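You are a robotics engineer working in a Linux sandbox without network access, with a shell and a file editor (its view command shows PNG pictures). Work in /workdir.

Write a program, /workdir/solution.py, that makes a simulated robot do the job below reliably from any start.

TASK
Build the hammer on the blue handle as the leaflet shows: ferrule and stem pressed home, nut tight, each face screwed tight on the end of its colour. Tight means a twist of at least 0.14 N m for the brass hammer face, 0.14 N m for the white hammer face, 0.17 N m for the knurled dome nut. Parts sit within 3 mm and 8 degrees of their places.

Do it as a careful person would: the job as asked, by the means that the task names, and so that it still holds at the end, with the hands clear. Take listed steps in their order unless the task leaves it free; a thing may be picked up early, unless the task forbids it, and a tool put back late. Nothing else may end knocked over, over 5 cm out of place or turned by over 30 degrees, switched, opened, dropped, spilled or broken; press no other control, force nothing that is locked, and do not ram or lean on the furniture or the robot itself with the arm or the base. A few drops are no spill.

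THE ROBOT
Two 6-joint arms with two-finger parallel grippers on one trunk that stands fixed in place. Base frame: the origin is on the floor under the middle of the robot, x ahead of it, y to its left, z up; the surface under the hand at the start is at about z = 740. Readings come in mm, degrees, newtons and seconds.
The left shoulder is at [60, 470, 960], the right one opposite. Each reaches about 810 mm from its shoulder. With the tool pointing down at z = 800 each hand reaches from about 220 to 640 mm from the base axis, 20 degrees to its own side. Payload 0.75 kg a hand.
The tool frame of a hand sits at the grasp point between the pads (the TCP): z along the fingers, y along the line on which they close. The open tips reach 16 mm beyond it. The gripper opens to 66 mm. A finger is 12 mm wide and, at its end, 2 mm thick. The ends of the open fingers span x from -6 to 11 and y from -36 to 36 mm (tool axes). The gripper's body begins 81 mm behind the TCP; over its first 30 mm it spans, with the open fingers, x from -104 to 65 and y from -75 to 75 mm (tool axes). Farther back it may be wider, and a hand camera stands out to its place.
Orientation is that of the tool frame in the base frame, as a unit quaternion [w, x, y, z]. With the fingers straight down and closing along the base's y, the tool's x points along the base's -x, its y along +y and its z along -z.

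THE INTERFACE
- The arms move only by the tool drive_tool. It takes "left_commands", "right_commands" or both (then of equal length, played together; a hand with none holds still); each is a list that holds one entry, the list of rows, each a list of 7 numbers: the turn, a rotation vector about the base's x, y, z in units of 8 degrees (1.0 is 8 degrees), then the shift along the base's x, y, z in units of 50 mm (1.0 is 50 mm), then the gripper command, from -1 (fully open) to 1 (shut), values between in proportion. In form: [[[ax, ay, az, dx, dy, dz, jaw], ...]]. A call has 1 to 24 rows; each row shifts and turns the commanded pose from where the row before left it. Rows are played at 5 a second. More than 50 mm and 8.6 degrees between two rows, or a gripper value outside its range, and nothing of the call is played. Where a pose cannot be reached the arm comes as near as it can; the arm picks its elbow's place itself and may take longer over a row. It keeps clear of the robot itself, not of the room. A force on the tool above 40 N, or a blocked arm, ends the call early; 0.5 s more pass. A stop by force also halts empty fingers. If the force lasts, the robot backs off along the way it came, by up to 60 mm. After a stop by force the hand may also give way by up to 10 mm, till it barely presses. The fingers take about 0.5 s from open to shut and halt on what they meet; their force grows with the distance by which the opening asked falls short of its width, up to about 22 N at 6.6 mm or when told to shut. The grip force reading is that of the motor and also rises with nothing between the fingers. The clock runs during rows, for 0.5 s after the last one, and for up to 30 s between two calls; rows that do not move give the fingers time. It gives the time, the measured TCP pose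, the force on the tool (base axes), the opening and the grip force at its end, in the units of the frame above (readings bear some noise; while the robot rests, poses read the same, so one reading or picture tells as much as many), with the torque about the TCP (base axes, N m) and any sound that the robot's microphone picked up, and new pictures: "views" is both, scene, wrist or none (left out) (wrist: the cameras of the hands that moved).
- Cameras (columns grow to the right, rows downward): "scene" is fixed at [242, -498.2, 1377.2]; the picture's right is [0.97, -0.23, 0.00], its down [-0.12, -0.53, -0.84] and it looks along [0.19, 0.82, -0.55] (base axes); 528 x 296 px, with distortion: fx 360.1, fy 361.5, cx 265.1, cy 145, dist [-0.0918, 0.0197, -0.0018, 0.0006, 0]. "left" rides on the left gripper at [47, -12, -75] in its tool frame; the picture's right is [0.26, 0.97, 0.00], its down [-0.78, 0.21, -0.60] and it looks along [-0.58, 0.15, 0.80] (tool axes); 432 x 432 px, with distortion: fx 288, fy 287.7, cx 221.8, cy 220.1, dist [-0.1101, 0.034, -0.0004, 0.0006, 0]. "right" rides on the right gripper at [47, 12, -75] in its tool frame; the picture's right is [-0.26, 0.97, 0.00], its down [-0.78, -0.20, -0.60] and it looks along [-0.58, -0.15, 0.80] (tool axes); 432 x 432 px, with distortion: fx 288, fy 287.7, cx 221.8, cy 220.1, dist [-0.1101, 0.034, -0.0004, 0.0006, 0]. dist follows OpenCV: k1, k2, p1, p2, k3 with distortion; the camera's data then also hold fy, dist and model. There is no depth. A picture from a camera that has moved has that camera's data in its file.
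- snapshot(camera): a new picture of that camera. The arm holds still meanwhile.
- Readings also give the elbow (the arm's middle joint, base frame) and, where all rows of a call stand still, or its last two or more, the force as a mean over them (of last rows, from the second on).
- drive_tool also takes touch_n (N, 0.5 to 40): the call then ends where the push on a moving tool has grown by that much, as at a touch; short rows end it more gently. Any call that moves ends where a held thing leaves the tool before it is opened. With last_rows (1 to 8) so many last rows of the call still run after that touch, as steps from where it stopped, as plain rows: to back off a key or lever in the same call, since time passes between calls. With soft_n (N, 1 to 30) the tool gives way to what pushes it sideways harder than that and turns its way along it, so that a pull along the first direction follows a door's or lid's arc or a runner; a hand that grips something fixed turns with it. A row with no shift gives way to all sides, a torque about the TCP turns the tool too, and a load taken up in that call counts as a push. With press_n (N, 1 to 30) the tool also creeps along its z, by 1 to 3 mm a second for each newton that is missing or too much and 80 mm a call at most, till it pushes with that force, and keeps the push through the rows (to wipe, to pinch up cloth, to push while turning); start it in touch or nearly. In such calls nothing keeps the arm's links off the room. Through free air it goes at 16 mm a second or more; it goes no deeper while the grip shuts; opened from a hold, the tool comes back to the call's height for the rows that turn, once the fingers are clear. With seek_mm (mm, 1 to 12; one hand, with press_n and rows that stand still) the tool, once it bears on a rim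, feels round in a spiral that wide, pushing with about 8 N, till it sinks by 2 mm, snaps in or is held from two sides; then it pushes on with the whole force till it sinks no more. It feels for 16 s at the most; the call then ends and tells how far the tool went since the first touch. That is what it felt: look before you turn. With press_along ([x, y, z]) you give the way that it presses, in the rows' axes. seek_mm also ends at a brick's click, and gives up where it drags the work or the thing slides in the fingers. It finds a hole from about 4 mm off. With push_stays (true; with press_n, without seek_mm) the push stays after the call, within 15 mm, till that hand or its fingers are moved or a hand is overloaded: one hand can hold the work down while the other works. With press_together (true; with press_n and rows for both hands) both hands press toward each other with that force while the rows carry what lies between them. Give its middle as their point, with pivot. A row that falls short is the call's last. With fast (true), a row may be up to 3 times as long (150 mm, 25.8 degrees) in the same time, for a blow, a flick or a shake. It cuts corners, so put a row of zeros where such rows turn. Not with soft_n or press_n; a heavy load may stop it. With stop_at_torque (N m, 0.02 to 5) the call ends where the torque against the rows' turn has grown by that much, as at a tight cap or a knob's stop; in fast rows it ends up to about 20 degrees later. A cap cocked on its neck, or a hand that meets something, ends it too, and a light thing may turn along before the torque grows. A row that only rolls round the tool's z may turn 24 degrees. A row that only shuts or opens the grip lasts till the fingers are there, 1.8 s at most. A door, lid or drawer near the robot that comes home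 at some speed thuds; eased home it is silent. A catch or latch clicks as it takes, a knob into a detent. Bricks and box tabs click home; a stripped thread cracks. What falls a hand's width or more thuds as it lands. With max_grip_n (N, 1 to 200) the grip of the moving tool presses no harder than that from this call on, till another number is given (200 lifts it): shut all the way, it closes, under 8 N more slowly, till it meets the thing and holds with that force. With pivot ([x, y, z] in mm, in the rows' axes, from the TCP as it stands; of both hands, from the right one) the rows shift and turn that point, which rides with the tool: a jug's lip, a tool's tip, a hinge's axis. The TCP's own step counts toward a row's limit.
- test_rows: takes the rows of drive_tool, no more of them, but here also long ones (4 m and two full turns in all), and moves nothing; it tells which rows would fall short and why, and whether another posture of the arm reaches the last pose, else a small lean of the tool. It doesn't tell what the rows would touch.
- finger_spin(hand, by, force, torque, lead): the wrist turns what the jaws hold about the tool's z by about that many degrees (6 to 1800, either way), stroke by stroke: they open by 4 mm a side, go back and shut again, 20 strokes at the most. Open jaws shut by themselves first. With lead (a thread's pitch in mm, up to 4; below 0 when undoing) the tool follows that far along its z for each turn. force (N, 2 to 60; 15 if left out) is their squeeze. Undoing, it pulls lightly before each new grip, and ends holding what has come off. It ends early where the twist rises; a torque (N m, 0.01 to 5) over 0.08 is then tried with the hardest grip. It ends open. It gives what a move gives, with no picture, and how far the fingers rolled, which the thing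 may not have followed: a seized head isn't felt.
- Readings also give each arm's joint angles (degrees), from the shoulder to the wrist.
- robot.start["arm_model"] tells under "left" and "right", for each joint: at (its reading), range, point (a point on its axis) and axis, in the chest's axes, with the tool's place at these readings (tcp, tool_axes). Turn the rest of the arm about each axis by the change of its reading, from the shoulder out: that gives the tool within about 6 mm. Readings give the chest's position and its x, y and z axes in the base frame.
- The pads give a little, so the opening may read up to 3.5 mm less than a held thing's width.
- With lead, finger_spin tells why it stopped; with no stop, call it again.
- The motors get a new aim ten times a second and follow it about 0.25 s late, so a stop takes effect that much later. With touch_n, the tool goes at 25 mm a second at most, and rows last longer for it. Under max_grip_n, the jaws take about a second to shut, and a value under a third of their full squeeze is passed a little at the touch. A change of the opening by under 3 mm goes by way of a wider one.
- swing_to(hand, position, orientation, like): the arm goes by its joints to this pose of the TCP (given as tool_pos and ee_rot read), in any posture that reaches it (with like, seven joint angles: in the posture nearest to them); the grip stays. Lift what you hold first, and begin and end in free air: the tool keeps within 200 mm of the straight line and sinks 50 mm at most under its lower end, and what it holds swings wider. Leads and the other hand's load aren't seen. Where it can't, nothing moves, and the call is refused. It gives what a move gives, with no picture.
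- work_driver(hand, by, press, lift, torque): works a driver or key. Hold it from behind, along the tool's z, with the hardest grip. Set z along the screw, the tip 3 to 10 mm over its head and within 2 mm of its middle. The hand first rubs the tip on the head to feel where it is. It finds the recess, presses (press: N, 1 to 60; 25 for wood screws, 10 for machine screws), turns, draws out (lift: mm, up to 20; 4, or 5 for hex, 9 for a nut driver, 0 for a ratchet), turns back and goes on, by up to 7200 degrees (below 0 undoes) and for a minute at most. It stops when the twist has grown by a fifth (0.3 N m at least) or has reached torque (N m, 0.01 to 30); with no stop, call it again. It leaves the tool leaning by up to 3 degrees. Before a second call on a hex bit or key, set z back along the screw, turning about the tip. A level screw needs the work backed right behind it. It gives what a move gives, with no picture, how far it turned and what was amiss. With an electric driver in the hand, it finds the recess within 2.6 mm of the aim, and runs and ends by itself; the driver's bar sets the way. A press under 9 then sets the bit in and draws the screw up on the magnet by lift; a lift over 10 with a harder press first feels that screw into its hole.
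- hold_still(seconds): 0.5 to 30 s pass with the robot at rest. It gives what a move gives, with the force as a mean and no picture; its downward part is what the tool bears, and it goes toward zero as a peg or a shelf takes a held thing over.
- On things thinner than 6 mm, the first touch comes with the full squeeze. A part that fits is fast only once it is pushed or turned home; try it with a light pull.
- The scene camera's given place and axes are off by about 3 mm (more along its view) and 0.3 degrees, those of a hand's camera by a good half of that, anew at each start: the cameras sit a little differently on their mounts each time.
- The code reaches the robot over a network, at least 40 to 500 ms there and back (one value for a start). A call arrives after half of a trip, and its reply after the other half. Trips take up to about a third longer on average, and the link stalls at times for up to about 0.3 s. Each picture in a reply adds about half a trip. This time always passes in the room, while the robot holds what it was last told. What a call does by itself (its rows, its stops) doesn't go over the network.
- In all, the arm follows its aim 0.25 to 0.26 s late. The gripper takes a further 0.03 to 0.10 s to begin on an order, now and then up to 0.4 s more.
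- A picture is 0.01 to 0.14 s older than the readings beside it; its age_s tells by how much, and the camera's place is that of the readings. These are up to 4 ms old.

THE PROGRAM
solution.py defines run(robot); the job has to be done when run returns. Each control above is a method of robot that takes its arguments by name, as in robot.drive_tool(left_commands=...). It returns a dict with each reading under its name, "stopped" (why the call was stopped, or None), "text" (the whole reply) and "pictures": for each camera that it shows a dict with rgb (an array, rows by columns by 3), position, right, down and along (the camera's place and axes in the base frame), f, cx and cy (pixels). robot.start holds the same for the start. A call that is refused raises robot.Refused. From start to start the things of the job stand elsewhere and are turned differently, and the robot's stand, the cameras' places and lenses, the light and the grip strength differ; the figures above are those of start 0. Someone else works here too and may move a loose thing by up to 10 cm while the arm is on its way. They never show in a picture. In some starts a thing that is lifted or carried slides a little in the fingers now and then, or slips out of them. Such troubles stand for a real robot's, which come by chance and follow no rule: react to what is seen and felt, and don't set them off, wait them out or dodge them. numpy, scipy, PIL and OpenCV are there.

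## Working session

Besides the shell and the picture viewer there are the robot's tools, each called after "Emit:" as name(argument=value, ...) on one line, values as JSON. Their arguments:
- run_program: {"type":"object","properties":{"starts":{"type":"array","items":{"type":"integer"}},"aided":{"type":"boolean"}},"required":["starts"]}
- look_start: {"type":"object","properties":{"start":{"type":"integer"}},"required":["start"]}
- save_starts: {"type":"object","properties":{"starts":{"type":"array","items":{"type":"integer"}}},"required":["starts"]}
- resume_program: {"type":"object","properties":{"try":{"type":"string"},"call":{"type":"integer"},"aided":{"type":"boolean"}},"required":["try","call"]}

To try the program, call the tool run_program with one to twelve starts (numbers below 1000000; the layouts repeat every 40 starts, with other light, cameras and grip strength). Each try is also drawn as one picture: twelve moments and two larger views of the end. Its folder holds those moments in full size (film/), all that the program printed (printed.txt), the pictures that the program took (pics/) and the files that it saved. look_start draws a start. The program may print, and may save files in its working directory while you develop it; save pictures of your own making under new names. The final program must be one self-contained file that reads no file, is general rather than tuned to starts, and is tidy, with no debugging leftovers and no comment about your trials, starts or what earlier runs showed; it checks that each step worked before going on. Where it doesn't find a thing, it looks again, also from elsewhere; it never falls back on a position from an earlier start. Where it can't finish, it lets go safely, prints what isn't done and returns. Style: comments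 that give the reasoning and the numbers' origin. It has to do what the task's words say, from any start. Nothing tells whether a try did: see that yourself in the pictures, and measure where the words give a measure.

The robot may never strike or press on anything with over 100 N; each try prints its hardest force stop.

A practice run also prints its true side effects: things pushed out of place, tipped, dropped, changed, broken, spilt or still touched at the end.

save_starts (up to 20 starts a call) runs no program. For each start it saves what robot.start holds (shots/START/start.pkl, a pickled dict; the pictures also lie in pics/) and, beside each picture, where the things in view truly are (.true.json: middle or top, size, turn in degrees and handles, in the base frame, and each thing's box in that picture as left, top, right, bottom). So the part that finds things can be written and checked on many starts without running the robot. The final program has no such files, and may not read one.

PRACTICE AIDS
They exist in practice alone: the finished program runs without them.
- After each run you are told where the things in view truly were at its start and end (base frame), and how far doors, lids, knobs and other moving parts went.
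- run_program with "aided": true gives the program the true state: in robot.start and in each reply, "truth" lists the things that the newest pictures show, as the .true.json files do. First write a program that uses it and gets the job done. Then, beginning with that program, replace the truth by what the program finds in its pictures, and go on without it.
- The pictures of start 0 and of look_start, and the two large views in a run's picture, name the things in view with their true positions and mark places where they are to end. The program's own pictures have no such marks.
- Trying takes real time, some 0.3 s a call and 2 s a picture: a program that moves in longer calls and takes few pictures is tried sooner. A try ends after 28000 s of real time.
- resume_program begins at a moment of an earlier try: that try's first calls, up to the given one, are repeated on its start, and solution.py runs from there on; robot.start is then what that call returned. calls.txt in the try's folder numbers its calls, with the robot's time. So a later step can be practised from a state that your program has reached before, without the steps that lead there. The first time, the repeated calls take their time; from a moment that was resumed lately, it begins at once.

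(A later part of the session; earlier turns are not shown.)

```bash
cd /workdir && cat src/d_linkage.py src/e_arm.py
```

```text
# ---------------------------------------------------------------------------------- kinematics
# Both arms are alike. The link sizes are those of robot.start["arm_model"]; the angles here all
# count counter-clockwise about the link's own z or y, and poses are taken from the shoulder.

UPPER_ARM, FOREARM, WRIST_TO_TCP = np.array([60.0, 0.0, 300.0]), 300.0, 199.7
# The joints' ranges less a margin. The elbow stays short of straight (11), the wrist's bend away
# from 0, where its two rolls swap, and the upper arm does not lean back into the robot's stand.
JOINT_LOW = np.array([-100.0, -14.0, 28.0, -168.0, 14.0, -168.0])
JOINT_HIGH = np.array([100.0, 68.0, 160.0, 168.0, 119.0, 168.0])


def links(joints):
    """The poses of upper arm, forearm and tool."""
    a = np.moveaxis(np.asarray(joints, float), -1, 0)
    upper = turn(Z, a[0]) @ turn(Y, a[1])
    fore = upper @ shift(UPPER_ARM) @ turn(Y, a[2]) @ turn(Z, a[3])
    return upper, fore, fore @ shift(FOREARM * Z) @ turn(Y, a[4]) @ turn(Z, a[5]) @ shift(WRIST_TO_TCP * Z)


def joints_for(tool):
    """The angles that give this pose with the elbow up; beyond reach the elbow comes out just past its limit."""
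    wrist = tool[..., :3, 3] - WRIST_TO_TCP * tool[..., :3, 2]
    length, crank = norm(UPPER_ARM), np.arctan2(UPPER_ARM[0], UPPER_ARM[2])
    bend = np.arccos(((norm(wrist, axis=-1) ** 2 - length ** 2 - FOREARM ** 2) / (2 * length * FOREARM)).clip(-1, 0.978))
    lean = (np.arctan2(norm(wrist[..., :2], axis=-1), wrist[..., 2])
            - np.arctan2(FOREARM * np.sin(bend), length + FOREARM * np.cos(bend)))
    arm = np.degrees([np.arctan2(wrist[..., 1], wrist[..., 0]), lean - crank, bend + crank])
    rest = turn(Y, -arm[1] - arm[2]) @ turn(Z, -arm[0]) @ tool
    hand = np.degrees([np.arctan2(rest[..., 1, 2], rest[..., 0, 2]), np.arccos(np.clip(rest[..., 2, 2], -1, 1)),
                       np.arctan2(rest[..., 2, 1], -rest[..., 2, 0])])
    return np.moveaxis(np.r_[arm, hand], 0, -1)


def leeway(joints):
    """How far the joint nearest to its limit is from it."""
    return np.minimum(joints - JOINT_LOW, JOINT_HIGH - joints).min(axis=-1)


class Calibration:
    """Where an arm's tool truly is in the bench frame, learnt from its camera's sightings of the bench.

    The error has 18 parts: a twist of the shoulder, a zero for each joint and a twist of the tool.
    """
    PRIOR = np.diag(np.r_[15, 15, 15, 0.7, 0.7, 2, 1, 1, 1, 4, 4, 4, 1.5, 1.5, 2.5, 0.3, 0.3, 0.3] ** -2.0)
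    REST = spread(0.4, 0.08)  # what those parts leave unexplained

    def __init__(self, shoulder):
        self.shoulder = shoulder
        self.error, self.covariance = np.zeros(18), inv(self.PRIOR)
        self.sightings = []

    def links(self, joints, error=None):
        error = self.error if error is None else error
        root = self.shoulder @ twist(error[..., :6])
        upper, fore, tool = links(joints + error[..., 6:12])
        return root @ upper, root @ fore, root @ tool @ twist(error[..., 12:])

    def tool(self, joints, error=None):
        return self.links(joints, error)[2]

    def joints(self, tool):
        root = self.shoulder @ twist(self.error[:6])
        return joints_for(inv(root) @ tool @ inv(twist(self.error[12:]))) - self.error[6:12]

    def slopes(self, joints):
        """The tool's twist, in its own frame, per unit of each part of the error."""
        nudged = self.tool(joints[..., None, :], self.error + NUDGE * np.eye(18))
        return np.swapaxes(untwist(inv(self.tool(joints))[..., None, :, :] @ nudged), -1, -2) / NUDGE

    def doubt(self, joints):
        """The covariance of the tool's pose."""
        slopes = self.slopes(joints)
        return slopes @ self.covariance @ slopes.T + self.REST

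    def add(self, joints, tool, information):
        """Takes in one sighting. One that disagrees with the others loses its weight."""
        self.sightings.append((joints, tool, np.linalg.solve(np.eye(6) + information @ self.REST, information)))
        joints, tools, information = map(np.array, zip(*self.sightings))
        for tolerance in (1e4, 100, 15, 15):
            miss, slopes = untwist(inv(self.tool(joints)) @ tools), self.slopes(joints)
            surprise = np.einsum("ni,nij,nj->n", miss, information, miss)
            weighted = information @ slopes / (1 + surprise / tolerance)[:, None, None]
            self.covariance = inv(np.einsum("nij,nik->jk", slopes, weighted) + self.PRIOR)
            self.error = self.error + self.covariance @ (np.einsum("ni,nij->j", miss, weighted) - self.PRIOR @ self.error)
# ---------------------------------------------------------------------------------------- arms

WIDE_OPEN = 66


class Arm:
    """One arm with its gripper and camera. Poses given to it are true ones, in the bench frame."""
    # By how much each joint's command leads it when it comes to rest from a falling and from a
    # rising move. Friction and weight cause this; the arm refines the numbers with every move.
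    LEAD = np.array([[-0.25, -1.8, -0.9, -0.15, -0.2, -0.3], [0.25, -0.5, -0.4, 0.15, 0.2, 0.3]])
    FOREARM_POINTS, LINK_RADIUS = np.outer(np.linspace(0, FOREARM, 9), Z), 45
    UPPER_SOLID = Solid.box((-45, 105), (-50, 50), (0, 345))
    FORE_SOLID = Solid.box((-45, 45), (-45, 45), (-30, FOREARM + 30))
    TRAVEL_GAP = 25
    STIFFNESS = np.array([43, 265, 227, 10, 37, 10])  # N m per radian, from force readings against leads

    def __init__(self, cell, name, shoulder):
        self.cell, self.name, self.shoulder = cell, name, shoulder
        self.calibration = Calibration(inv(cell.bench) @ shoulder)
        self.command, self.lead, self.rising = self.joints, self.LEAD.copy(), np.zeros(6, int)
        self.jaw = -1.0
        self.mount = inv(self.read_pose) @ View(cell.reply["pictures"][name]).pose
        self.views = deque(maxlen=12)
        self.held, self.grip = None, None  # the part in the hand, and its pose in the tool frame

    # Readings

    def reading(self, key):
        return np.array(self.cell.reply[f"{self.name}_{key}"])

    @property
    def read_pose(self):
        return pose(Rotation.from_quat(np.roll(self.reading("ee_rot"), -1)).as_matrix(), self.reading("tool_pos"))

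    @property
    def joints(self):
        return joints_for(inv(self.shoulder) @ self.read_pose)

    @property
    def tool(self):
        return self.calibration.tool(self.joints)

    @property
    def opening(self):
        return float(self.reading("gripper_width"))

    @property
    def resistance(self):
        """The torque against a clockwise roll, the wrist's own friction included."""
        return -self.reading("torque") @ self.read_pose[:3, 2]

    @property
    def other(self):
        return next(arm for arm in self.cell.arms if arm is not self)

    # Room to move

    @property
    def load(self):
        """The solids of the loose part in the hand, in the tool frame."""
        return [solid.moved(self.grip) for solid in self.held.solids] if self.held and not self.held.mounted else []

    def solids(self, joints=None):
        upper, fore, tool = self.calibration.links(self.joints if joints is None else joints)
        return ([solid.moved(tool) for solid in Hand.at(round(self.opening)).solids + self.load]
                + [self.UPPER_SOLID.moved(upper), self.FORE_SOLID.moved(fore)])

    def clearance(self, joints, solids, opening=None, load=()):
        """The least gap between the solids and forearm, hand or load (points in the tool frame)."""
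        _, fore, tool = self.calibration.links(joints)
        points, berth = Hand.at(round(self.opening if opening is None else opening)).skin
        points, berth = np.vstack([points, *load]), np.r_[berth, np.zeros(len(load))]
        hand = gaps(apply(tool, points), solids, self.TRAVEL_GAP + 6) - berth
        arm = gaps(apply(fore, self.FOREARM_POINTS), solids, self.TRAVEL_GAP + self.LINK_RADIUS + 1) - self.LINK_RADIUS
        return np.minimum(hand.min(axis=-1), arm.min(axis=-1))

    def awkwardness(self, tools, solids, opening):
        """A cost for each column of tool poses, passed one after the other; infinite where they cannot be."""
        joints = self.calibration.joints(tools)
        slack, gap = leeway(joints).min(axis=0), np.full(joints.shape[1], -99.0)
        slack[np.ptp(joints, axis=0).max(axis=1) > 90] = -1  # the wrist would flip on the way
        if np.any(slack > 0):
            gap[slack > 0] = self.clearance(joints[:, slack > 0], solids, opening).min(axis=0)
        cost = risk(gap) + np.exp(-slack.clip(0) / 6) + sweep(joints[0], self.joints) / 4000
        return np.where(gap > -0.5, cost, np.inf)

    def route(self, goal):
        """Joint postures that lead to the goal clear of everything; less clear only near the two ends."""
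        start, solids = self.joints, self.cell.solids() + self.other.solids()
        load = apply(self.grip, self.held.skin) if self.held else ()
        ends = np.array([start, goal])
        end_gaps = self.clearance(ends, solids, load=load)

        def is_free(a, b, widening):
            path = np.linspace(a, b, int(sweep(a, b) / 20) + 3)
            needed = np.min(end_gaps - 2 + widening * sweep(path[:, None], ends), axis=1).clip(None, self.TRAVEL_GAP)
            return all(np.all(self.clearance(path[k::3], solids, load=load) >= needed[k::3]) for k in range(3))

        if is_free(start, goal, 0.15):
            return [goal]
        random, tools = np.random.default_rng(0), self.calibration.tool(ends)
        steps = shift(np.outer([30, 70, 120, 190], Z))[:, None]
        away = self.calibration.joints(np.r_[steps @ tools, tools @ inv(steps)])
        about = start + random.random((100, 1)) * (goal - start) + random.normal((0, -15, 0, 0, 0, 0), 18, (100, 6))
        stops = np.r_[away.reshape(-1, 6), about].clip(JOINT_LOW, JOINT_HIGH)
        stops = np.r_[ends, stops[self.clearance(stops, solids, load=load) >= min(*end_gaps, self.TRAVEL_GAP)]]
        for widening in (0.15, 0.02):
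            chain = shortest_chain(sweep(stops[:, None], stops) + 40, lambda i, j: is_free(stops[i], stops[j], widening))
            if chain:
                return list(stops[chain[1:]])
        raise Trouble(f"the {self.name} arm finds no free way")

    # Motion

    def play(self, commands, rest=0):
        """Sends commanded postures as rows, then that many rows of rest."""
        commands = np.array([self.command, *commands])
        poses = links(commands)[2]
        turns = untwist(poses[1:] @ inv(poses[:-1]))[:, 3:] / 8
        rows = np.r_[np.c_[turns, np.diff(poses[:, :3, 3], axis=0) / 50], np.zeros((rest, 6))]
        rows = np.diff((np.cumsum(rows, axis=0) / 2).round(3) * 2, axis=0, prepend=0)
        rows = np.c_[rows, np.full(len(rows), self.jaw)]
        self.command = commands[-1]
        for some in np.array_split(rows, (len(rows) - 1) // 24 + 1):
            reply = self.cell.call("drive_tool", **{f"{self.name}_commands": [some.tolist()]})
            if reply["stopped"]:
                self.command = self.joints
                raise Stopped(reply["stopped"])

    def follow(self, postures, mm=40.0, degrees=7.0, rest=3, free=True):
        """Moves through joint postures at that much a row, with each joint's command leading it."""
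        start, commands, command = self.joints, [], self.command
        path = paced(np.array([start, *postures]), mm, degrees)
        extreme, moving = start, np.zeros(6, bool)
        for joints in path:
            moves = abs(joints - extreme) > 0.08
            self.rising = np.where(moves, joints > extreme, self.rising)
            extreme, moving = np.where(moves, joints, extreme), moving | moves
            wanted = np.where(moving, joints + self.lead[self.rising, range(6)], command)
            commands += list(paced(np.array([command, wanted]), 48, 8.3))
            command = wanted
        self.play(commands, rest)
        if free:
            self.learn_lead(start)

    def learn_lead(self, start):
        side, now = (self.rising, range(6)), self.joints
        surplus = (self.command - now).clip(self.LEAD[0] - 0.8, self.LEAD[1] + 0.8) - self.lead[side]
        # A joint that stuck tells only that it needs at least this lead.
        surplus[(abs(now - start) < 0.06) & ((surplus > 0) != self.rising)] = 0
        surplus /= 2  # the motors' aims scatter by a third of a degree
        self.lead[side] += surplus
        # After a long move it is the weight that has changed, which shifts both leads alike.
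        self.lead[1 - self.rising, range(6)] += surplus * min(sweep(start, now) / 60, 1)
        band = np.diff(self.lead, axis=0)[0].clip(*np.outer((0.4, 2), np.diff(self.LEAD, axis=0)))
        self.lead[1 - self.rising, range(6)] = self.lead[side] - (2 * self.rising - 1) * band

    def travel(self, goal):
        """Goes to a pose or a posture by a free way. If it has hold of the hammer, it lets go first."""
        if self.held and self.held.mounted:
            self.release()
        goal = self.calibration.joints(goal) if np.ndim(goal) == 2 else np.asarray(goal, float)
        self.follow(self.route(goal), rest=4)

    def glide(self, goal, mm=10.0, free=True):
        """Goes to a pose on the straight way."""
        self.follow(self.calibration.joints(between(self.tool, goal, np.linspace(0.1, 1, 10))), mm, 4, free=free)

    def roll(self, degrees, rest=1):
        """Rolls the wrist alone. Rows that do nothing else may be 24 degrees long."""
        self.play(np.linspace(self.command, self.command + degrees * np.eye(6)[5], int(abs(degrees) / 23) + 2)[1:], rest)

    def aim(self, command):
        """Sets the commanded posture outright. Rows only add to it, and each with a millimetre's scatter."""
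        goal = self.shoulder @ links(command)[2]
        self.cell.call("swing_to", hand=self.name, position=goal[:3, 3].tolist(),
                       orientation=np.roll(Rotation.from_matrix(goal[:3, :3]).as_quat(), 1).tolist(),
                       like=self.reading("joint angles").tolist())
        self.command = command

    def place(self, point, line):
        """Where a point of the tool is in a pose's frame, and its shift there for a degree of each joint."""
        here, *moved = apply(inv(line) @ self.calibration.tool(self.joints + np.eye(7, 6, -1) / 10), point)
        return here, 10 * (moved - here).T

    def bend(self, point, line):
        """The turn of the wrist that brings the point onto the pose's z axis; the wrist sticks least."""
        here, slopes = self.place(point, line)
        return np.r_[0, 0, 0, np.linalg.lstsq(slopes[:2, 3:5], -here[:2], rcond=0.2)[0].clip(-1.5, 1.5), 0]

    def settle(self, point, goal, across, along):
        """Nudges a point of the tool to a pose's origin, to within so much across and along that pose's z.

        Each nudge lands with a millimetre's scatter, so it takes a few. The shoulder, which sticks
        most, is left slack between its two leads, or else the scatter would make it creep on.
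        """
        shares = np.array([0.25, 0, 0.4, 1, 1, 0])
        for patience in (1, 1, 1, 1, 1.2, 1.4, 1.6, 1.8, 2):
            miss, slopes = self.place(point, goal)
            if norm(miss[:2]) < across * patience and abs(miss[2]) < along * patience:
                break
            command = self.command + shares * np.linalg.lstsq(slopes * shares, -miss * (0.8, 0.8, 0.6), rcond=0.1)[0]
            command[1] = self.joints[1] + self.lead[:, 1].mean()
            self.play([command.clip(*(self.joints + self.lead + [[-1.2], [1.2]]))], rest=1)

    def stroke(self, point, line):
        """The joints' turns that take the point 1 mm down the pose's z axis: by the shoulder alone where it can."""
        slopes = self.place(point, line)[1]
        if angle(slopes[:, 1], -Z) < 12:
            return np.eye(6)[1] / -slopes[2, 1]
        return self.calibration.joints(shift(-line[:3, 2]) @ self.tool) - self.joints

    def advance(self, point, line, level):
        """A short move along the pose's z axis, till the point would be at that level."""
        way = self.place(point, line)[0][2] - level
        self.follow([self.joints + way * self.stroke(point, line)], 5, free=False)

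    def peck(self, point, line, way):
        """Draws back that far, corrects the aim while clear, and comes on again."""
        back = -way * self.stroke(point, line)
        back += np.sign(back) * (abs(back) > 0.1) * np.diff(self.lead, axis=0)[0]
        bend = 0.7 * self.bend(point, line)
        self.play(self.command + np.outer([0.5, 1, 1, 1, 1, 0.45, 0.2, 0], back) + np.outer([0, 0, 0, 1, 1, 1, 1, 1], bend), 2)

    def push(self, point, line, newtons):
        """Presses down the pose's z axis. Each joint is wound up by its share, so the tool keeps its lean."""
        torques = -newtons * np.degrees(self.place(point, line)[1][2]) / 1000
        wind = np.degrees(torques / self.STIFFNESS)
        goal = self.joints + wind + self.lead.mean(axis=0) + np.diff(self.lead, axis=0)[0] * wind.clip(-0.5, 0.5)
        self.play(np.linspace(self.command, goal, 5)[1:], rest=2)

    def open(self, width):
        self.jaw = 1 - 2 * min(width, WIDE_OPEN) / WIDE_OPEN
        self.play([self.command], rest=2)

    def release(self):
        """Lets go, and draws back along the fingers till they are clear."""
        part = self.held
        self.open(max(self.opening, part.widest) + 14)
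        self.held = None
        self.glide(self.tool @ shift(-part.approach * Z))

    # Sight

    def fingers_in_view(self):
        return [finger.moved(inv(self.mount)) for finger in Hand.at(round(self.opening)).fingers]

    def snapshot(self):
        view = View(self.cell.call("snapshot", camera=self.name)["pictures"][self.name])
        view.joints, view.pose, view.screens = self.joints, self.tool @ self.mount, self.other.solids()
        view.fingers = self.fingers_in_view()
        self.views.append(view)
        return view

    def look(self):
        """A picture, which also refines the calibration."""
        view = self.snapshot()
        self.sight_bench(view)
        return view

    def sight_bench(self, view):
        tool, doubt = self.calibration.tool(view.joints), self.calibration.doubt(view.joints)
        view.pose, reaches = tool @ self.mount, (4, 2, 2)
        slack = np.sqrt(np.trace(doubt[3:, 3:]) + np.trace(doubt[:3, :3]) / 25)  # 5 mm look like a degree
        if slack > 0.5:
            span = min(3 * slack, 10)
            pans = np.arange(-span, span, 0.75)
            view.pose = best_camera(view, view.pose @ turn(grid(pans, pans, pans[::2])), 3)
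            tool, doubt, reaches = view.pose @ inv(self.mount), spread(2 * span, span / 2), (10, 7, 4, 2, 2)
        fit = Fit(Bench, np.eye(4), [view], 9 * doubt, reaches, tool, self.cell.loose_solids() + self.cell.hammer_solids())
        if fit.count * fit.support > 15 and fit.support > 0.45:
            self.calibration.add(view.joints, inv(fit.pose) @ tool, fit.information)
        for earlier in self.views:
            earlier.pose = self.calibration.tool(earlier.joints) @ self.mount
        return fit

    def sight_load(self):
        """Sees how the part lies in the fingers: it may have slid along the pads or swung between them."""
        part, view = self.held, self.look()
        if self.opening < min(part.width / 2, 5):
            raise Trouble(f"the {part.name} is no longer in the {self.name} hand")
        pivot = self.tool @ shift(apply(self.grip, part.hold))
        poses = pivot @ turn(Y, np.arange(-24, 25, 4)) @ inv(pivot) @ self.tool @ self.grip
        slides = grid(np.arange(-8, 8, 0.7), [0], np.arange(-6, part.approach / 3.5, 0.7)) @ pivot[:3, :3].T
        starts = [self.tool @ self.grip, *peaks(scan(part.shape, poses, slides, [view]), poses, slides, 6)]
        fit = max((Fit(part.shape, start, [view], spread((2, 0.5, 2), (3, 6, 2)), (4, 3, 2, 2), pivot) for start in starts),
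                  key=lambda fit: fit.support - 0.005 * norm(apply(fit.pose, part.hold) - pivot[:3, 3]))
        if fit.support > 0.55:
            self.grip = inv(self.tool) @ fit.pose
        return fit

    def find_mount(self, views):
        """Finds the camera's true place on the hand by the open fingers, which are in every picture."""
        hand, bare = Hand.at(WIDE_OPEN), [copy(view) for view in views]
        for view in bare:
            view.pose, view.screens, view.fingers = self.mount, [], []
        fit = Fit(hand, np.eye(4), bare, spread(3, 0.3), (14, 8, 4, 2, 2), self.mount)
        self.mount = inv(fit.pose) @ self.mount
        for view in views:
            view.fingers = self.fingers_in_view()


def risk(gap):
    """The cost of passing that close. A unit of cost stands for about one failure in a hundred."""
    return 20 * np.exp(-np.maximum(gap, -1) / 2)


def sweep(a, b):
    """About how far the hand's farthest-moving point goes between two postures."""
    return norm((a - b) * (9, 9, 7, 3.5, 3.5, 2), axis=-1)  # mm for each degree of each joint


def shortest_chain(lengths, is_free):
    """The stops from 0 to 1: the shortest chain is tried, and a blocked leg struck out, till one is free."""
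    known_free = set()
    for _ in range(400):
        before, chain = dijkstra(lengths, indices=0, return_predecessors=True)[1], [1]
        while chain[0] > 0:
            chain.insert(0, before[chain[0]])
        if chain[0] < 0:
            break
        for leg in zip(chain, chain[1:]):
            if leg not in known_free and not is_free(*leg):
                lengths[leg] = lengths[leg[::-1]] = 0
                break
            known_free.add(leg)
        else:
            return chain
    return None


def paced(postures, mm, degrees):
    """Postures along a path, the first left out, with at most that much tool motion between them."""
    dense = np.concatenate([np.linspace(a, b, int(sweep(a, b) / 15) + 2) for a, b in zip(postures, postures[1:])])
    tools = links(dense)[2]
    steps = untwist(inv(tools[:-1]) @ tools[1:])
    rows = np.r_[0, np.cumsum(np.maximum(norm(steps[:, :3], axis=1) / mm, norm(steps[:, 3:], axis=1) / degrees))]
    marks = np.linspace(0, rows[-1], int(rows[-1]) + 2)[1:]
    return np.stack([np.interp(marks, rows, column) for column in dense.T], axis=1)
```

```bash
cd /workdir && cat src/f_parts.py src/i_handling.py src/j_mounting.py
```

```text
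# --------------------------------------------------------------------------------------- parts
# A grip is a part's pose in the tool frame. Its pitch is the hand's lean from the part's axis:
# 0 from above, 180 from below. With an upright grip a part can be mounted or stood down; with
# an overturned one it is handed to the other hand.

UPRIGHT, OVERTURNED = np.arange(-50, 51, 10), np.r_[-165:-89:15, 90:181:15]


def pitch_of(grip):
    return angle(grip[..., :3, 2], -Z)


class Part:
    """A part of the hammer.

    seat: its pose on the handle. ledges: how far before the seat it can catch on an edge.
    hold: the height and the width of the part where the pads meet it, and how far beyond the TCP that is.
    screw: how far before the seat its thread takes, that thread's lead, and the torque that counts as tight.
    pose: where it was last seen or left; None while that is unknown.
    """

    def __init__(self, name, shape, seat, ledges, hold, snaps=False, screw=(0, 0, 0), solids=None):
        self.name, self.shape, self.seat, self.ledges, self.snaps = name, shape, seat, ledges, snaps
        self.thread, self.lead, self.torque = screw
        self.hold, self.width, self.depth = hold[0] * Z, hold[1], hold[2]
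        self.solids = solids or [Solid.cylinder(shape.radius, (0, shape.length))]
        self.skin = np.concatenate([solid.skin(8) for solid in self.solids])
        self.widest = 2 * self.skin[self.skin[:, 2] > hold[0], 0].max()  # what the open fingers pass over
        self.approach = 33 + shape.length - hold[0]  # from so far off the fingertips are well clear of it
        self.pose, self.mounted, self.gap = None, False, 0.0
        # For each way to grip it: the grip, and a cost for how poor it is. Rolls leave its shape as it is.
        if shape is HEAD:
            self.rolls = np.eye(4)[None]
            ways = [(self.grip(pitch) @ turn(Z, flat), 0) for pitch, flat in grid(UPRIGHT, (90, -90))]
        else:
            self.rolls = turn(Z, np.arange(0, 360, 7.5))
            ways = [(self.grip(pitch), 0.3 * (abs(pitch) > 60)) for pitch in (*UPRIGHT, *OVERTURNED)]
            ways += [(shift(-3 * Z) @ self.grip(pitch), 0) for pitch in OVERTURNED]  # on its side it may squirt out
        if shape not in (HEAD, STEM):
            ways += [(self.rim_grip(pitch, skew), 1.5 + (skew / 10) ** 2)
                     for pitch, skew in grid((*range(-40, 41, 10), *range(150, 211, 10)), range(-14, 15, 7))]
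        self.grips, self.grip_costs = map(np.array, zip(*ways))

    @property
    def place(self):
        """Its pose on the handle, where it may still be a gap away from its seat."""
        return self.seat @ shift(self.gap * Z)

    def grip(self, pitch):
        """A part that is to be screwed lies near the axis of the wrist's roll, any other in the pads' middle."""
        aside = 0.8 if pitch == 0 and self.torque else Hand.PAD_X
        return shift((aside, 0, self.depth)) @ turn(Y, 180 + pitch) @ shift(-self.hold)

    def rim_grip(self, pitch, skew):
        """A makeshift to get the part out of a tight spot: the higher fingertip is 5 mm below its rim."""
        rims = self.shape.outside[self.shape.outside[:, 0] > 0.9 * self.shape.radius, 1]
        height, depth = rims.max() - 3 if pitch < 90 else 3, Hand.TIP - 2 - self.shape.radius * np.radians(abs(skew))
        return shift((Hand.PAD_X, 0, depth)) @ turn(X, skew) @ turn(Y, 180 + pitch) @ shift(-height * Z)


def make_holds():
    """The two places where a hand steadies the hammer from the side: its handle, and the flats of its head."""
    handle = Part("handle", HANDLE, np.eye(4), [], (112, 28, 8))
    flats = Part("head", HEAD, shift(190.7 * Z), [], (12, 28, Hand.TIP))
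    for hold, rolls in ((handle, handle.rolls), (flats, turn(Z, [90, -90]))):
        hold.mounted, hold.approach = True, 70
        hold.grips = np.concatenate([hold.grip(side * pitch) @ rolls for side, pitch in grid((1, -1), range(70, 101, 10))])
    return handle, flats


def make_parts():
    """The parts in the leaflet's order. Each seat is the top of what comes before."""
    stem = [Solid.cylinder(7, (0, 30)), Solid.cylinder(13.5, (30, 33)), Solid.cylinder(5, (33, 104))]
    head = [Solid.box((-14, 14), (-25, 25), (0, 26)), Solid.box((-4, 4), (-32, 32), (9, 17))]
    white_end, brass_end = shift(190.7 * Z) @ [WHITE_END, BRASS_END]
    return [Part("ferrule", FERRULE, shift(141.5 * Z), [12], (7, 27.9, 13.6), snaps=True),
            Part("stem", STEM, shift(123.6 * Z), [30], (43, 9.8, 11), snaps=True, solids=stem),
            Part("sleeve", SLEEVE, shift(156.7 * Z), [71, 57], (20, 17, 9)),
            Part("head", HEAD, shift(190.7 * Z), [37, 23], (14, 28, 8.5), solids=head),
            Part("nut", NUT, shift(216.7 * Z), [10.6], (6, 23.7, 12.5), screw=(8, 1.25, 0.17)),
            Part("brass face", BRASS_FACE, brass_end, [7.8], (8.7, 28, 10.5), screw=(4.6, 1.25, 0.14)),
            Part("white face", WHITE_FACE, white_end, [7.5], (8.7, 28, 10.5), screw=(4, 1.0, 0.14))]
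# ------------------------------------------------------------------------------------ handling

PUT_DOWN_COST, HAND_OVER_COST = 3.0, 4.0
HOVER = 22  # the gap from which a part is brought to the hammer
LIFT = 45  # clears the lip, the block and the parts that lie low
SINK = 9  # so much nearer than to other things the fingertips may come to the floor

Grasp = namedtuple("Grasp", "cost arm grip opening")


def best_seat(arm, part, grip):
    """The cost of mounting the part with this grip, and the part's pose on the hammer that suits best."""
    seats, pitch = arm.cell.hammer @ part.seat @ part.rolls[::2], pitch_of(grip)
    if pitch > (56 if not part.torque else 35 if part.shape is NUT else 9) or part.shape is NUT and arm.name != 'left':
        return np.inf, None
    home = seats @ inv(grip)
    way = np.array([seats @ shift((part.ledges[0] + HOVER) * Z) @ inv(grip), home, home @ shift(-part.approach * Z)])
    costs = arm.awkwardness(way, arm.cell.surroundings([part]), part.width + 12) + (pitch / 28) ** 2
    if part.torque:  # the wrist should have its whole roll ahead of it
        costs += (arm.calibration.joints(home)[:, 5] + 180) / 200
    return costs.min(), seats[costs.argmin()]


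def later_costs(cell, part):
    """For each arm and each of the part's grips: the cost of mounting it at once, and by the best detour."""
    direct = {arm: np.array([best_seat(arm, part, grip)[0] if cost == 0 else np.inf
                             for grip, cost in zip(part.grips, part.grip_costs)]) for arm in cell.arms}
    pitches, regrasp = pitch_of(part.grips), PUT_DOWN_COST + np.min([*direct.values()])
    return direct, {arm: np.where(pitches < 60, regrasp + (pitches / 50) ** 2,
                                  HAND_OVER_COST + min(direct[arm.other][pitches.argmin()], regrasp)) for arm in cell.arms}


def best_grasp(part, pose, later, solids, every=1):
    """The best way to take the part from that pose, given what each arm's grips cost later on."""
    best = Grasp(np.inf, None, None, None)
    for these, margin, arm in itertools.product((part.grip_costs < 1, part.grip_costs >= 1), (9, 6, 4, 2.5), later):
        costs = later[arm] + part.grip_costs + risk(margin)
        these = these & (costs < best.cost)
        grips = (part.grips[these, None] @ part.rolls[::every]).reshape(-1, 4, 4)
        tools = pose @ inv(grips)
        lean = angle(tools[:, :3, 2], -Z)
        costs = np.repeat(costs[these], len(part.rolls[::every])) + (lean / 60) ** 2
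        tips = apply(tools, grid((-1.2, 8.6), (-part.width / 2, part.width / 2), [Hand.TIP]))
        hopeful = (costs < best.cost) & (lean < 62) & np.all(tips[..., 2] > Bench.height(tips) + 0.3, axis=-1)
        if hopeful.any():
            tools, opening = tools[hopeful], part.widest + 2 * margin
            way = np.array([tools @ shift(-back * Z) for back in (part.approach, 18, 0)] + [shift(LIFT * Z) @ tools])
            costs = costs[hopeful] + arm.awkwardness(way, solids, opening)
            if costs.min() < best.cost:
                best = Grasp(costs.min(), arm, grips[hopeful][costs.argmin()], opening)
    return best


def plan_grasp(cell, part, hammer, at_once=True):
    direct, detour = later_costs(cell, part)
    later = {arm: np.minimum(direct[arm], detour[arm]) if at_once else detour[arm] for arm in cell.arms}
    return best_grasp(part, part.pose, later, cell.surroundings([part], SINK) + hammer)


def take(arm, part, tool):
    """Comes on along the fingers to that pose and shuts them on the part."""
    start, opening, tip = arm.tool, arm.opening, Hand.TIP * Z
    clear = tool @ shift((22 - part.approach) * Z)
    arm.glide(clear)
    arm.settle(tip, clear @ shift(tip), np.clip((opening - part.widest) / 6, 1, 2.5), 4)
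    arm.glide(tool @ shift(-2 * Z), 5, free=False)
    if norm(arm.place(tip, tool)[0] - tip) < 9:
        arm.settle(tip, tool @ shift(tip), 1.0, 1.0)
    miss = norm(arm.place(tip, tool)[0] - tip)
    if miss < 5:
        arm.open(0)
        if part.width - 4 < arm.opening < part.widest + 4:
            arm.held, arm.grip = part, inv(arm.tool) @ part.pose
            arm.grip[1, 3] = (inv(tool) @ part.pose)[1, 3]  # the fingers draw it to their middle
            return
    found = f"stopped {miss:.0f} mm short of" if miss >= 5 else f"shut to {arm.opening:.0f} mm on"
    arm.open(opening)
    arm.glide(start)
    raise Trouble(f"the {arm.name} hand {found} the {part.name}")


def pick(cell, part, at_once=True):
    """Lifts the part from where it lies, after a last look from just above it."""
    for _ in range(4):
        locate(cell, part)
        _, arm, grip, opening = plan_grasp(cell, part, cell.hammer_solids(), at_once)
        if arm is None:
            part.pose = None
            raise Trouble(f"neither hand can get at the {part.name}")
        cell.park(arm.other)
        arm.open(opening)
        arm.travel(part.pose @ inv(grip) @ shift(-part.approach * Z))
        if still_there(cell, part, arm.look()):
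            take(arm, part, part.pose @ inv(grip))
            arm.glide(shift(LIFT * Z) @ arm.tool)
            arm.sight_load()
            return arm
    raise Trouble(f"the {part.name} is never where it was seen")


def put_down(arm):
    """Stands the part upright on the board, where it can be taken well when its turn comes."""
    cell, part = arm.cell, arm.held
    solids, direct = cell.surroundings([part], SINK) + cell.hammer_solids(part), later_costs(cell, part)[0]
    places = grid(np.arange(BOARD[0][0] + 30, LIP[0][0], 20), np.arange(BOARD[1][0] + 30, BOARD[1][1] - 29, 20), [0])
    places = places[gaps(places + 8 * Z, Bench.fixtures + cell.loose_solids(), 60) > 45]
    poses = (shift(places)[:, None] @ turn(Z, np.arange(0, 360, 30))).reshape(-1, 4, 4)
    tools = poses @ inv(arm.grip)
    way = np.array([shift(LIFT * Z) @ tools, tools, tools @ shift(-part.approach * Z)])
    costs = arm.awkwardness(way, solids, part.widest + 14)
    some = cell.random.permutation(np.flatnonzero(costs < costs.min() + 1))[:120]
    totals = [costs[k] + best_grasp(part, poses[k], direct, solids, 4).cost for k in some]
    if not np.isfinite(min(totals, default=np.inf)):
        raise Trouble(f"there is no place to stand the {part.name}")
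    place = poses[some[np.argmin(totals)]]
    cell.park(arm.other)
    arm.travel(shift(LIFT * Z) @ place @ inv(arm.grip))
    arm.sight_load()
    arm.glide(shift(5 * Z) @ place @ inv(arm.grip))
    arm.advance(arm.grip[:3, 3], place, -3)
    arm.release()
    part.pose = place


def hand_over(giver):
    """The other hand takes the part from above, with its fingers between those of the giver."""
    cell, taker, part = giver.cell, giver.other, giver.held
    grips = part.grip(0) @ part.rolls
    grips = grips[abs((grips @ inv(giver.grip))[:, 1, 1]).argsort()[:2]][cell.random.integers(2, size=2000)]
    middle = apply(inv(cell.bench), cell.random.uniform((300, -80, 880), (480, 80, 1100), (2000, 3)))
    poses = pose(Rotation.random(2000, cell.random).as_matrix(), middle)
    gives, takes, back = poses @ inv(giver.grip), poses @ inv(grips), shift(-part.approach * Z)
    costs = (giver.awkwardness(np.array([gives, gives @ back]), cell.solids(), WIDE_OPEN)
             + taker.awkwardness(np.array([takes @ back, takes]), cell.solids(), WIDE_OPEN))
    for k in costs.argsort()[:min(50, np.isfinite(costs).sum())]:
        if taker.clearance(taker.calibration.joints(takes[k]), giver.solids(giver.calibration.joints(gives[k]))[-2:]) > 20:
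            break
    else:
        raise Trouble(f"the hands cannot meet to pass the {part.name}")
    giver.travel(gives[k])
    giver.sight_load()
    part.pose = giver.tool @ giver.grip
    taker.open(part.widest + 18)
    taker.travel(part.pose @ inv(grips[k]) @ back)
    view = taker.look()
    view.screens = [solid.moved(giver.tool) for solid in Hand.at(round(giver.opening)).fingers]
    fit = search_near(part.shape, part.pose, [view], spread(2, 1.5))
    if fit.support > 0.5:
        part.pose = fit.pose
    take(taker, part, part.pose @ inv(grips[k]))
    giver.release()
    cell.park(giver)
    taker.sight_load()


def holder_of(cell, part):
    return next((arm for arm in cell.arms if arm.held is part), None)


def fetch(cell, part):
    """Gives the arm that holds the part, once one holds it so that it can be mounted."""
    for _ in range(8):
        arm = holder_of(cell, part) or pick(cell, part)
        if pitch_of(arm.grip) > 65:
            hand_over(arm)
        elif best_seat(arm, part, arm.grip)[0] < np.min([*later_costs(cell, part)[0].values()]) + PUT_DOWN_COST + 2:
            return arm
        else:
            put_down(arm)
    raise Trouble(f"no hand gets a good grip on the {part.name}")


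def move_aside(cell, part):
    """Moves a part now if the growing hammer would bar the way to it."""
    arm = holder_of(cell, part)
    if arm is None:
        if part.pose is None or (plan_grasp(cell, part, cell.hammer_solids(part)).cost
                                 <= plan_grasp(cell, part, cell.hammer_solids(), at_once=False).cost + 1):
            return
        arm = pick(cell, part, at_once=False)
    if pitch_of(arm.grip) > 65:
        hand_over(arm)
    put_down(holder_of(cell, part))
# ------------------------------------------------------------------------------------ mounting

def sight_hammer(arm):
    """Sees how the hammer leans and how far it has spun in its block. Gives the picture."""
    cell, view = arm.cell, copy(arm.look())
    view.screens = view.screens + [solid.moved(arm.tool) for solid in arm.load]
    members = [(part.shape, part.place) for part in (cell.handle, *cell.parts) if part.mounted]
    poses = cell.hammer @ turn(Z, np.arange(-40, 41, 5) if HEAD in dict(members) else [0])
    offsets = grid(np.arange(-12, 12.1, 0.8), np.arange(-12, 12.1, 0.8), [0])
    starts = [cell.hammer, *peaks(scan(Group(members[-2:]), poses, offsets, [view]), poses, offsets, 4)]
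    # It stands on the floor of its hole and leans about a point halfway up that hole.
    fit = max((Fit(Group(members), turn(Z, untwist(start)[5]), [view], spread((0.4, 0.4, 0.05), (2, 2, 10)),
                   (4, 3, 2, 2), shift(20 * Z), first=start) for start in starts), key=lambda fit: fit.support)
    if fit.support > 0.35:
        cell.hammer = fit.pose
    view.fit = fit
    return view


def sight_gap(cell, part, views):
    """How far the part is seen to be from its seat, and how well it is seen."""
    fit = search_near(part.shape, cell.hammer @ part.place, views, spread((0.1, 0.1, 3), 0.1))
    return part.gap + fit.move[2], fit.support


def bring(arm):
    """Takes the part in the hand to just before the hammer. Gives its pose on the seat."""
    cell, part = arm.cell, arm.held
    seat = inv(cell.hammer) @ best_seat(arm, part, arm.grip)[1]
    arm.travel(cell.hammer @ seat @ shift((part.ledges[0] + HOVER) * Z) @ inv(arm.grip))
    arm.sight_load()
    if arm.other.held:
        sight_hammer(arm)
    seat = cell.hammer @ seat
    arm.glide(seat @ shift((part.ledges[0] + 5) * Z) @ inv(arm.grip), 5)
    arm.settle(arm.grip[:3, 3], seat @ shift((part.ledges[0] + 5) * Z), 0.8, 3.5)
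    return seat


def pass_ledge(arm, seat, ledge):
    """Pecks at an edge, ever wider round the aim, till the part has sunk past it."""
    foot = arm.grip[:3, 3]
    if arm.place(foot, seat)[0][2] > ledge + 8:
        arm.glide(seat @ shift((ledge + 3) * Z) @ inv(arm.grip), 5, free=False)
    arm.advance(foot, seat, ledge - 6)  # about 5 N if it catches
    for count in range(30):
        if arm.place(foot, seat)[0][2] < ledge - 2.5:
            return
        arm.peck(foot, seat @ shift([*arm.cell.random.normal(0, min(0.15 * count, 1.4), 2), 0]), 10)
    raise Trouble(f"the {arm.held.name} does not go on")


def press_home(arm, seat):
    """Presses ever harder till the fit snaps. Parts slide in the fingers from about 15 N on."""
    foot = arm.grip[:3, 3]
    for newtons in (5, 9, 13):
        arm.push(foot, seat, newtons)
        if is_fast(arm.cell):
            break
    arm.push(foot, seat, 0)


def is_fast(cell):
    """A press fit snaps as it takes, and pops if it comes loose again."""
    return cell.sounds.count("snap") > cell.sounds.count("pop")


def slide_on(cell, part):
    arm = fetch(cell, part)
    cell.park(arm.other)
    seat = bring(arm)
    cell.sounds.clear()
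    for ledge in part.ledges:
        pass_ledge(arm, seat, ledge)
    foot = arm.grip[:3, 3]
    if arm.place(foot, seat)[0][2] > 9:
        arm.glide(seat @ shift(3 * Z) @ inv(arm.grip), 5, free=False)
    arm.advance(foot, seat, -4)
    if part.snaps:
        press_home(arm, seat)
    else:
        arm.push(foot, seat, 0)
    arm.release()
    part.pose, part.mounted = seat, True
    arm.look()
```

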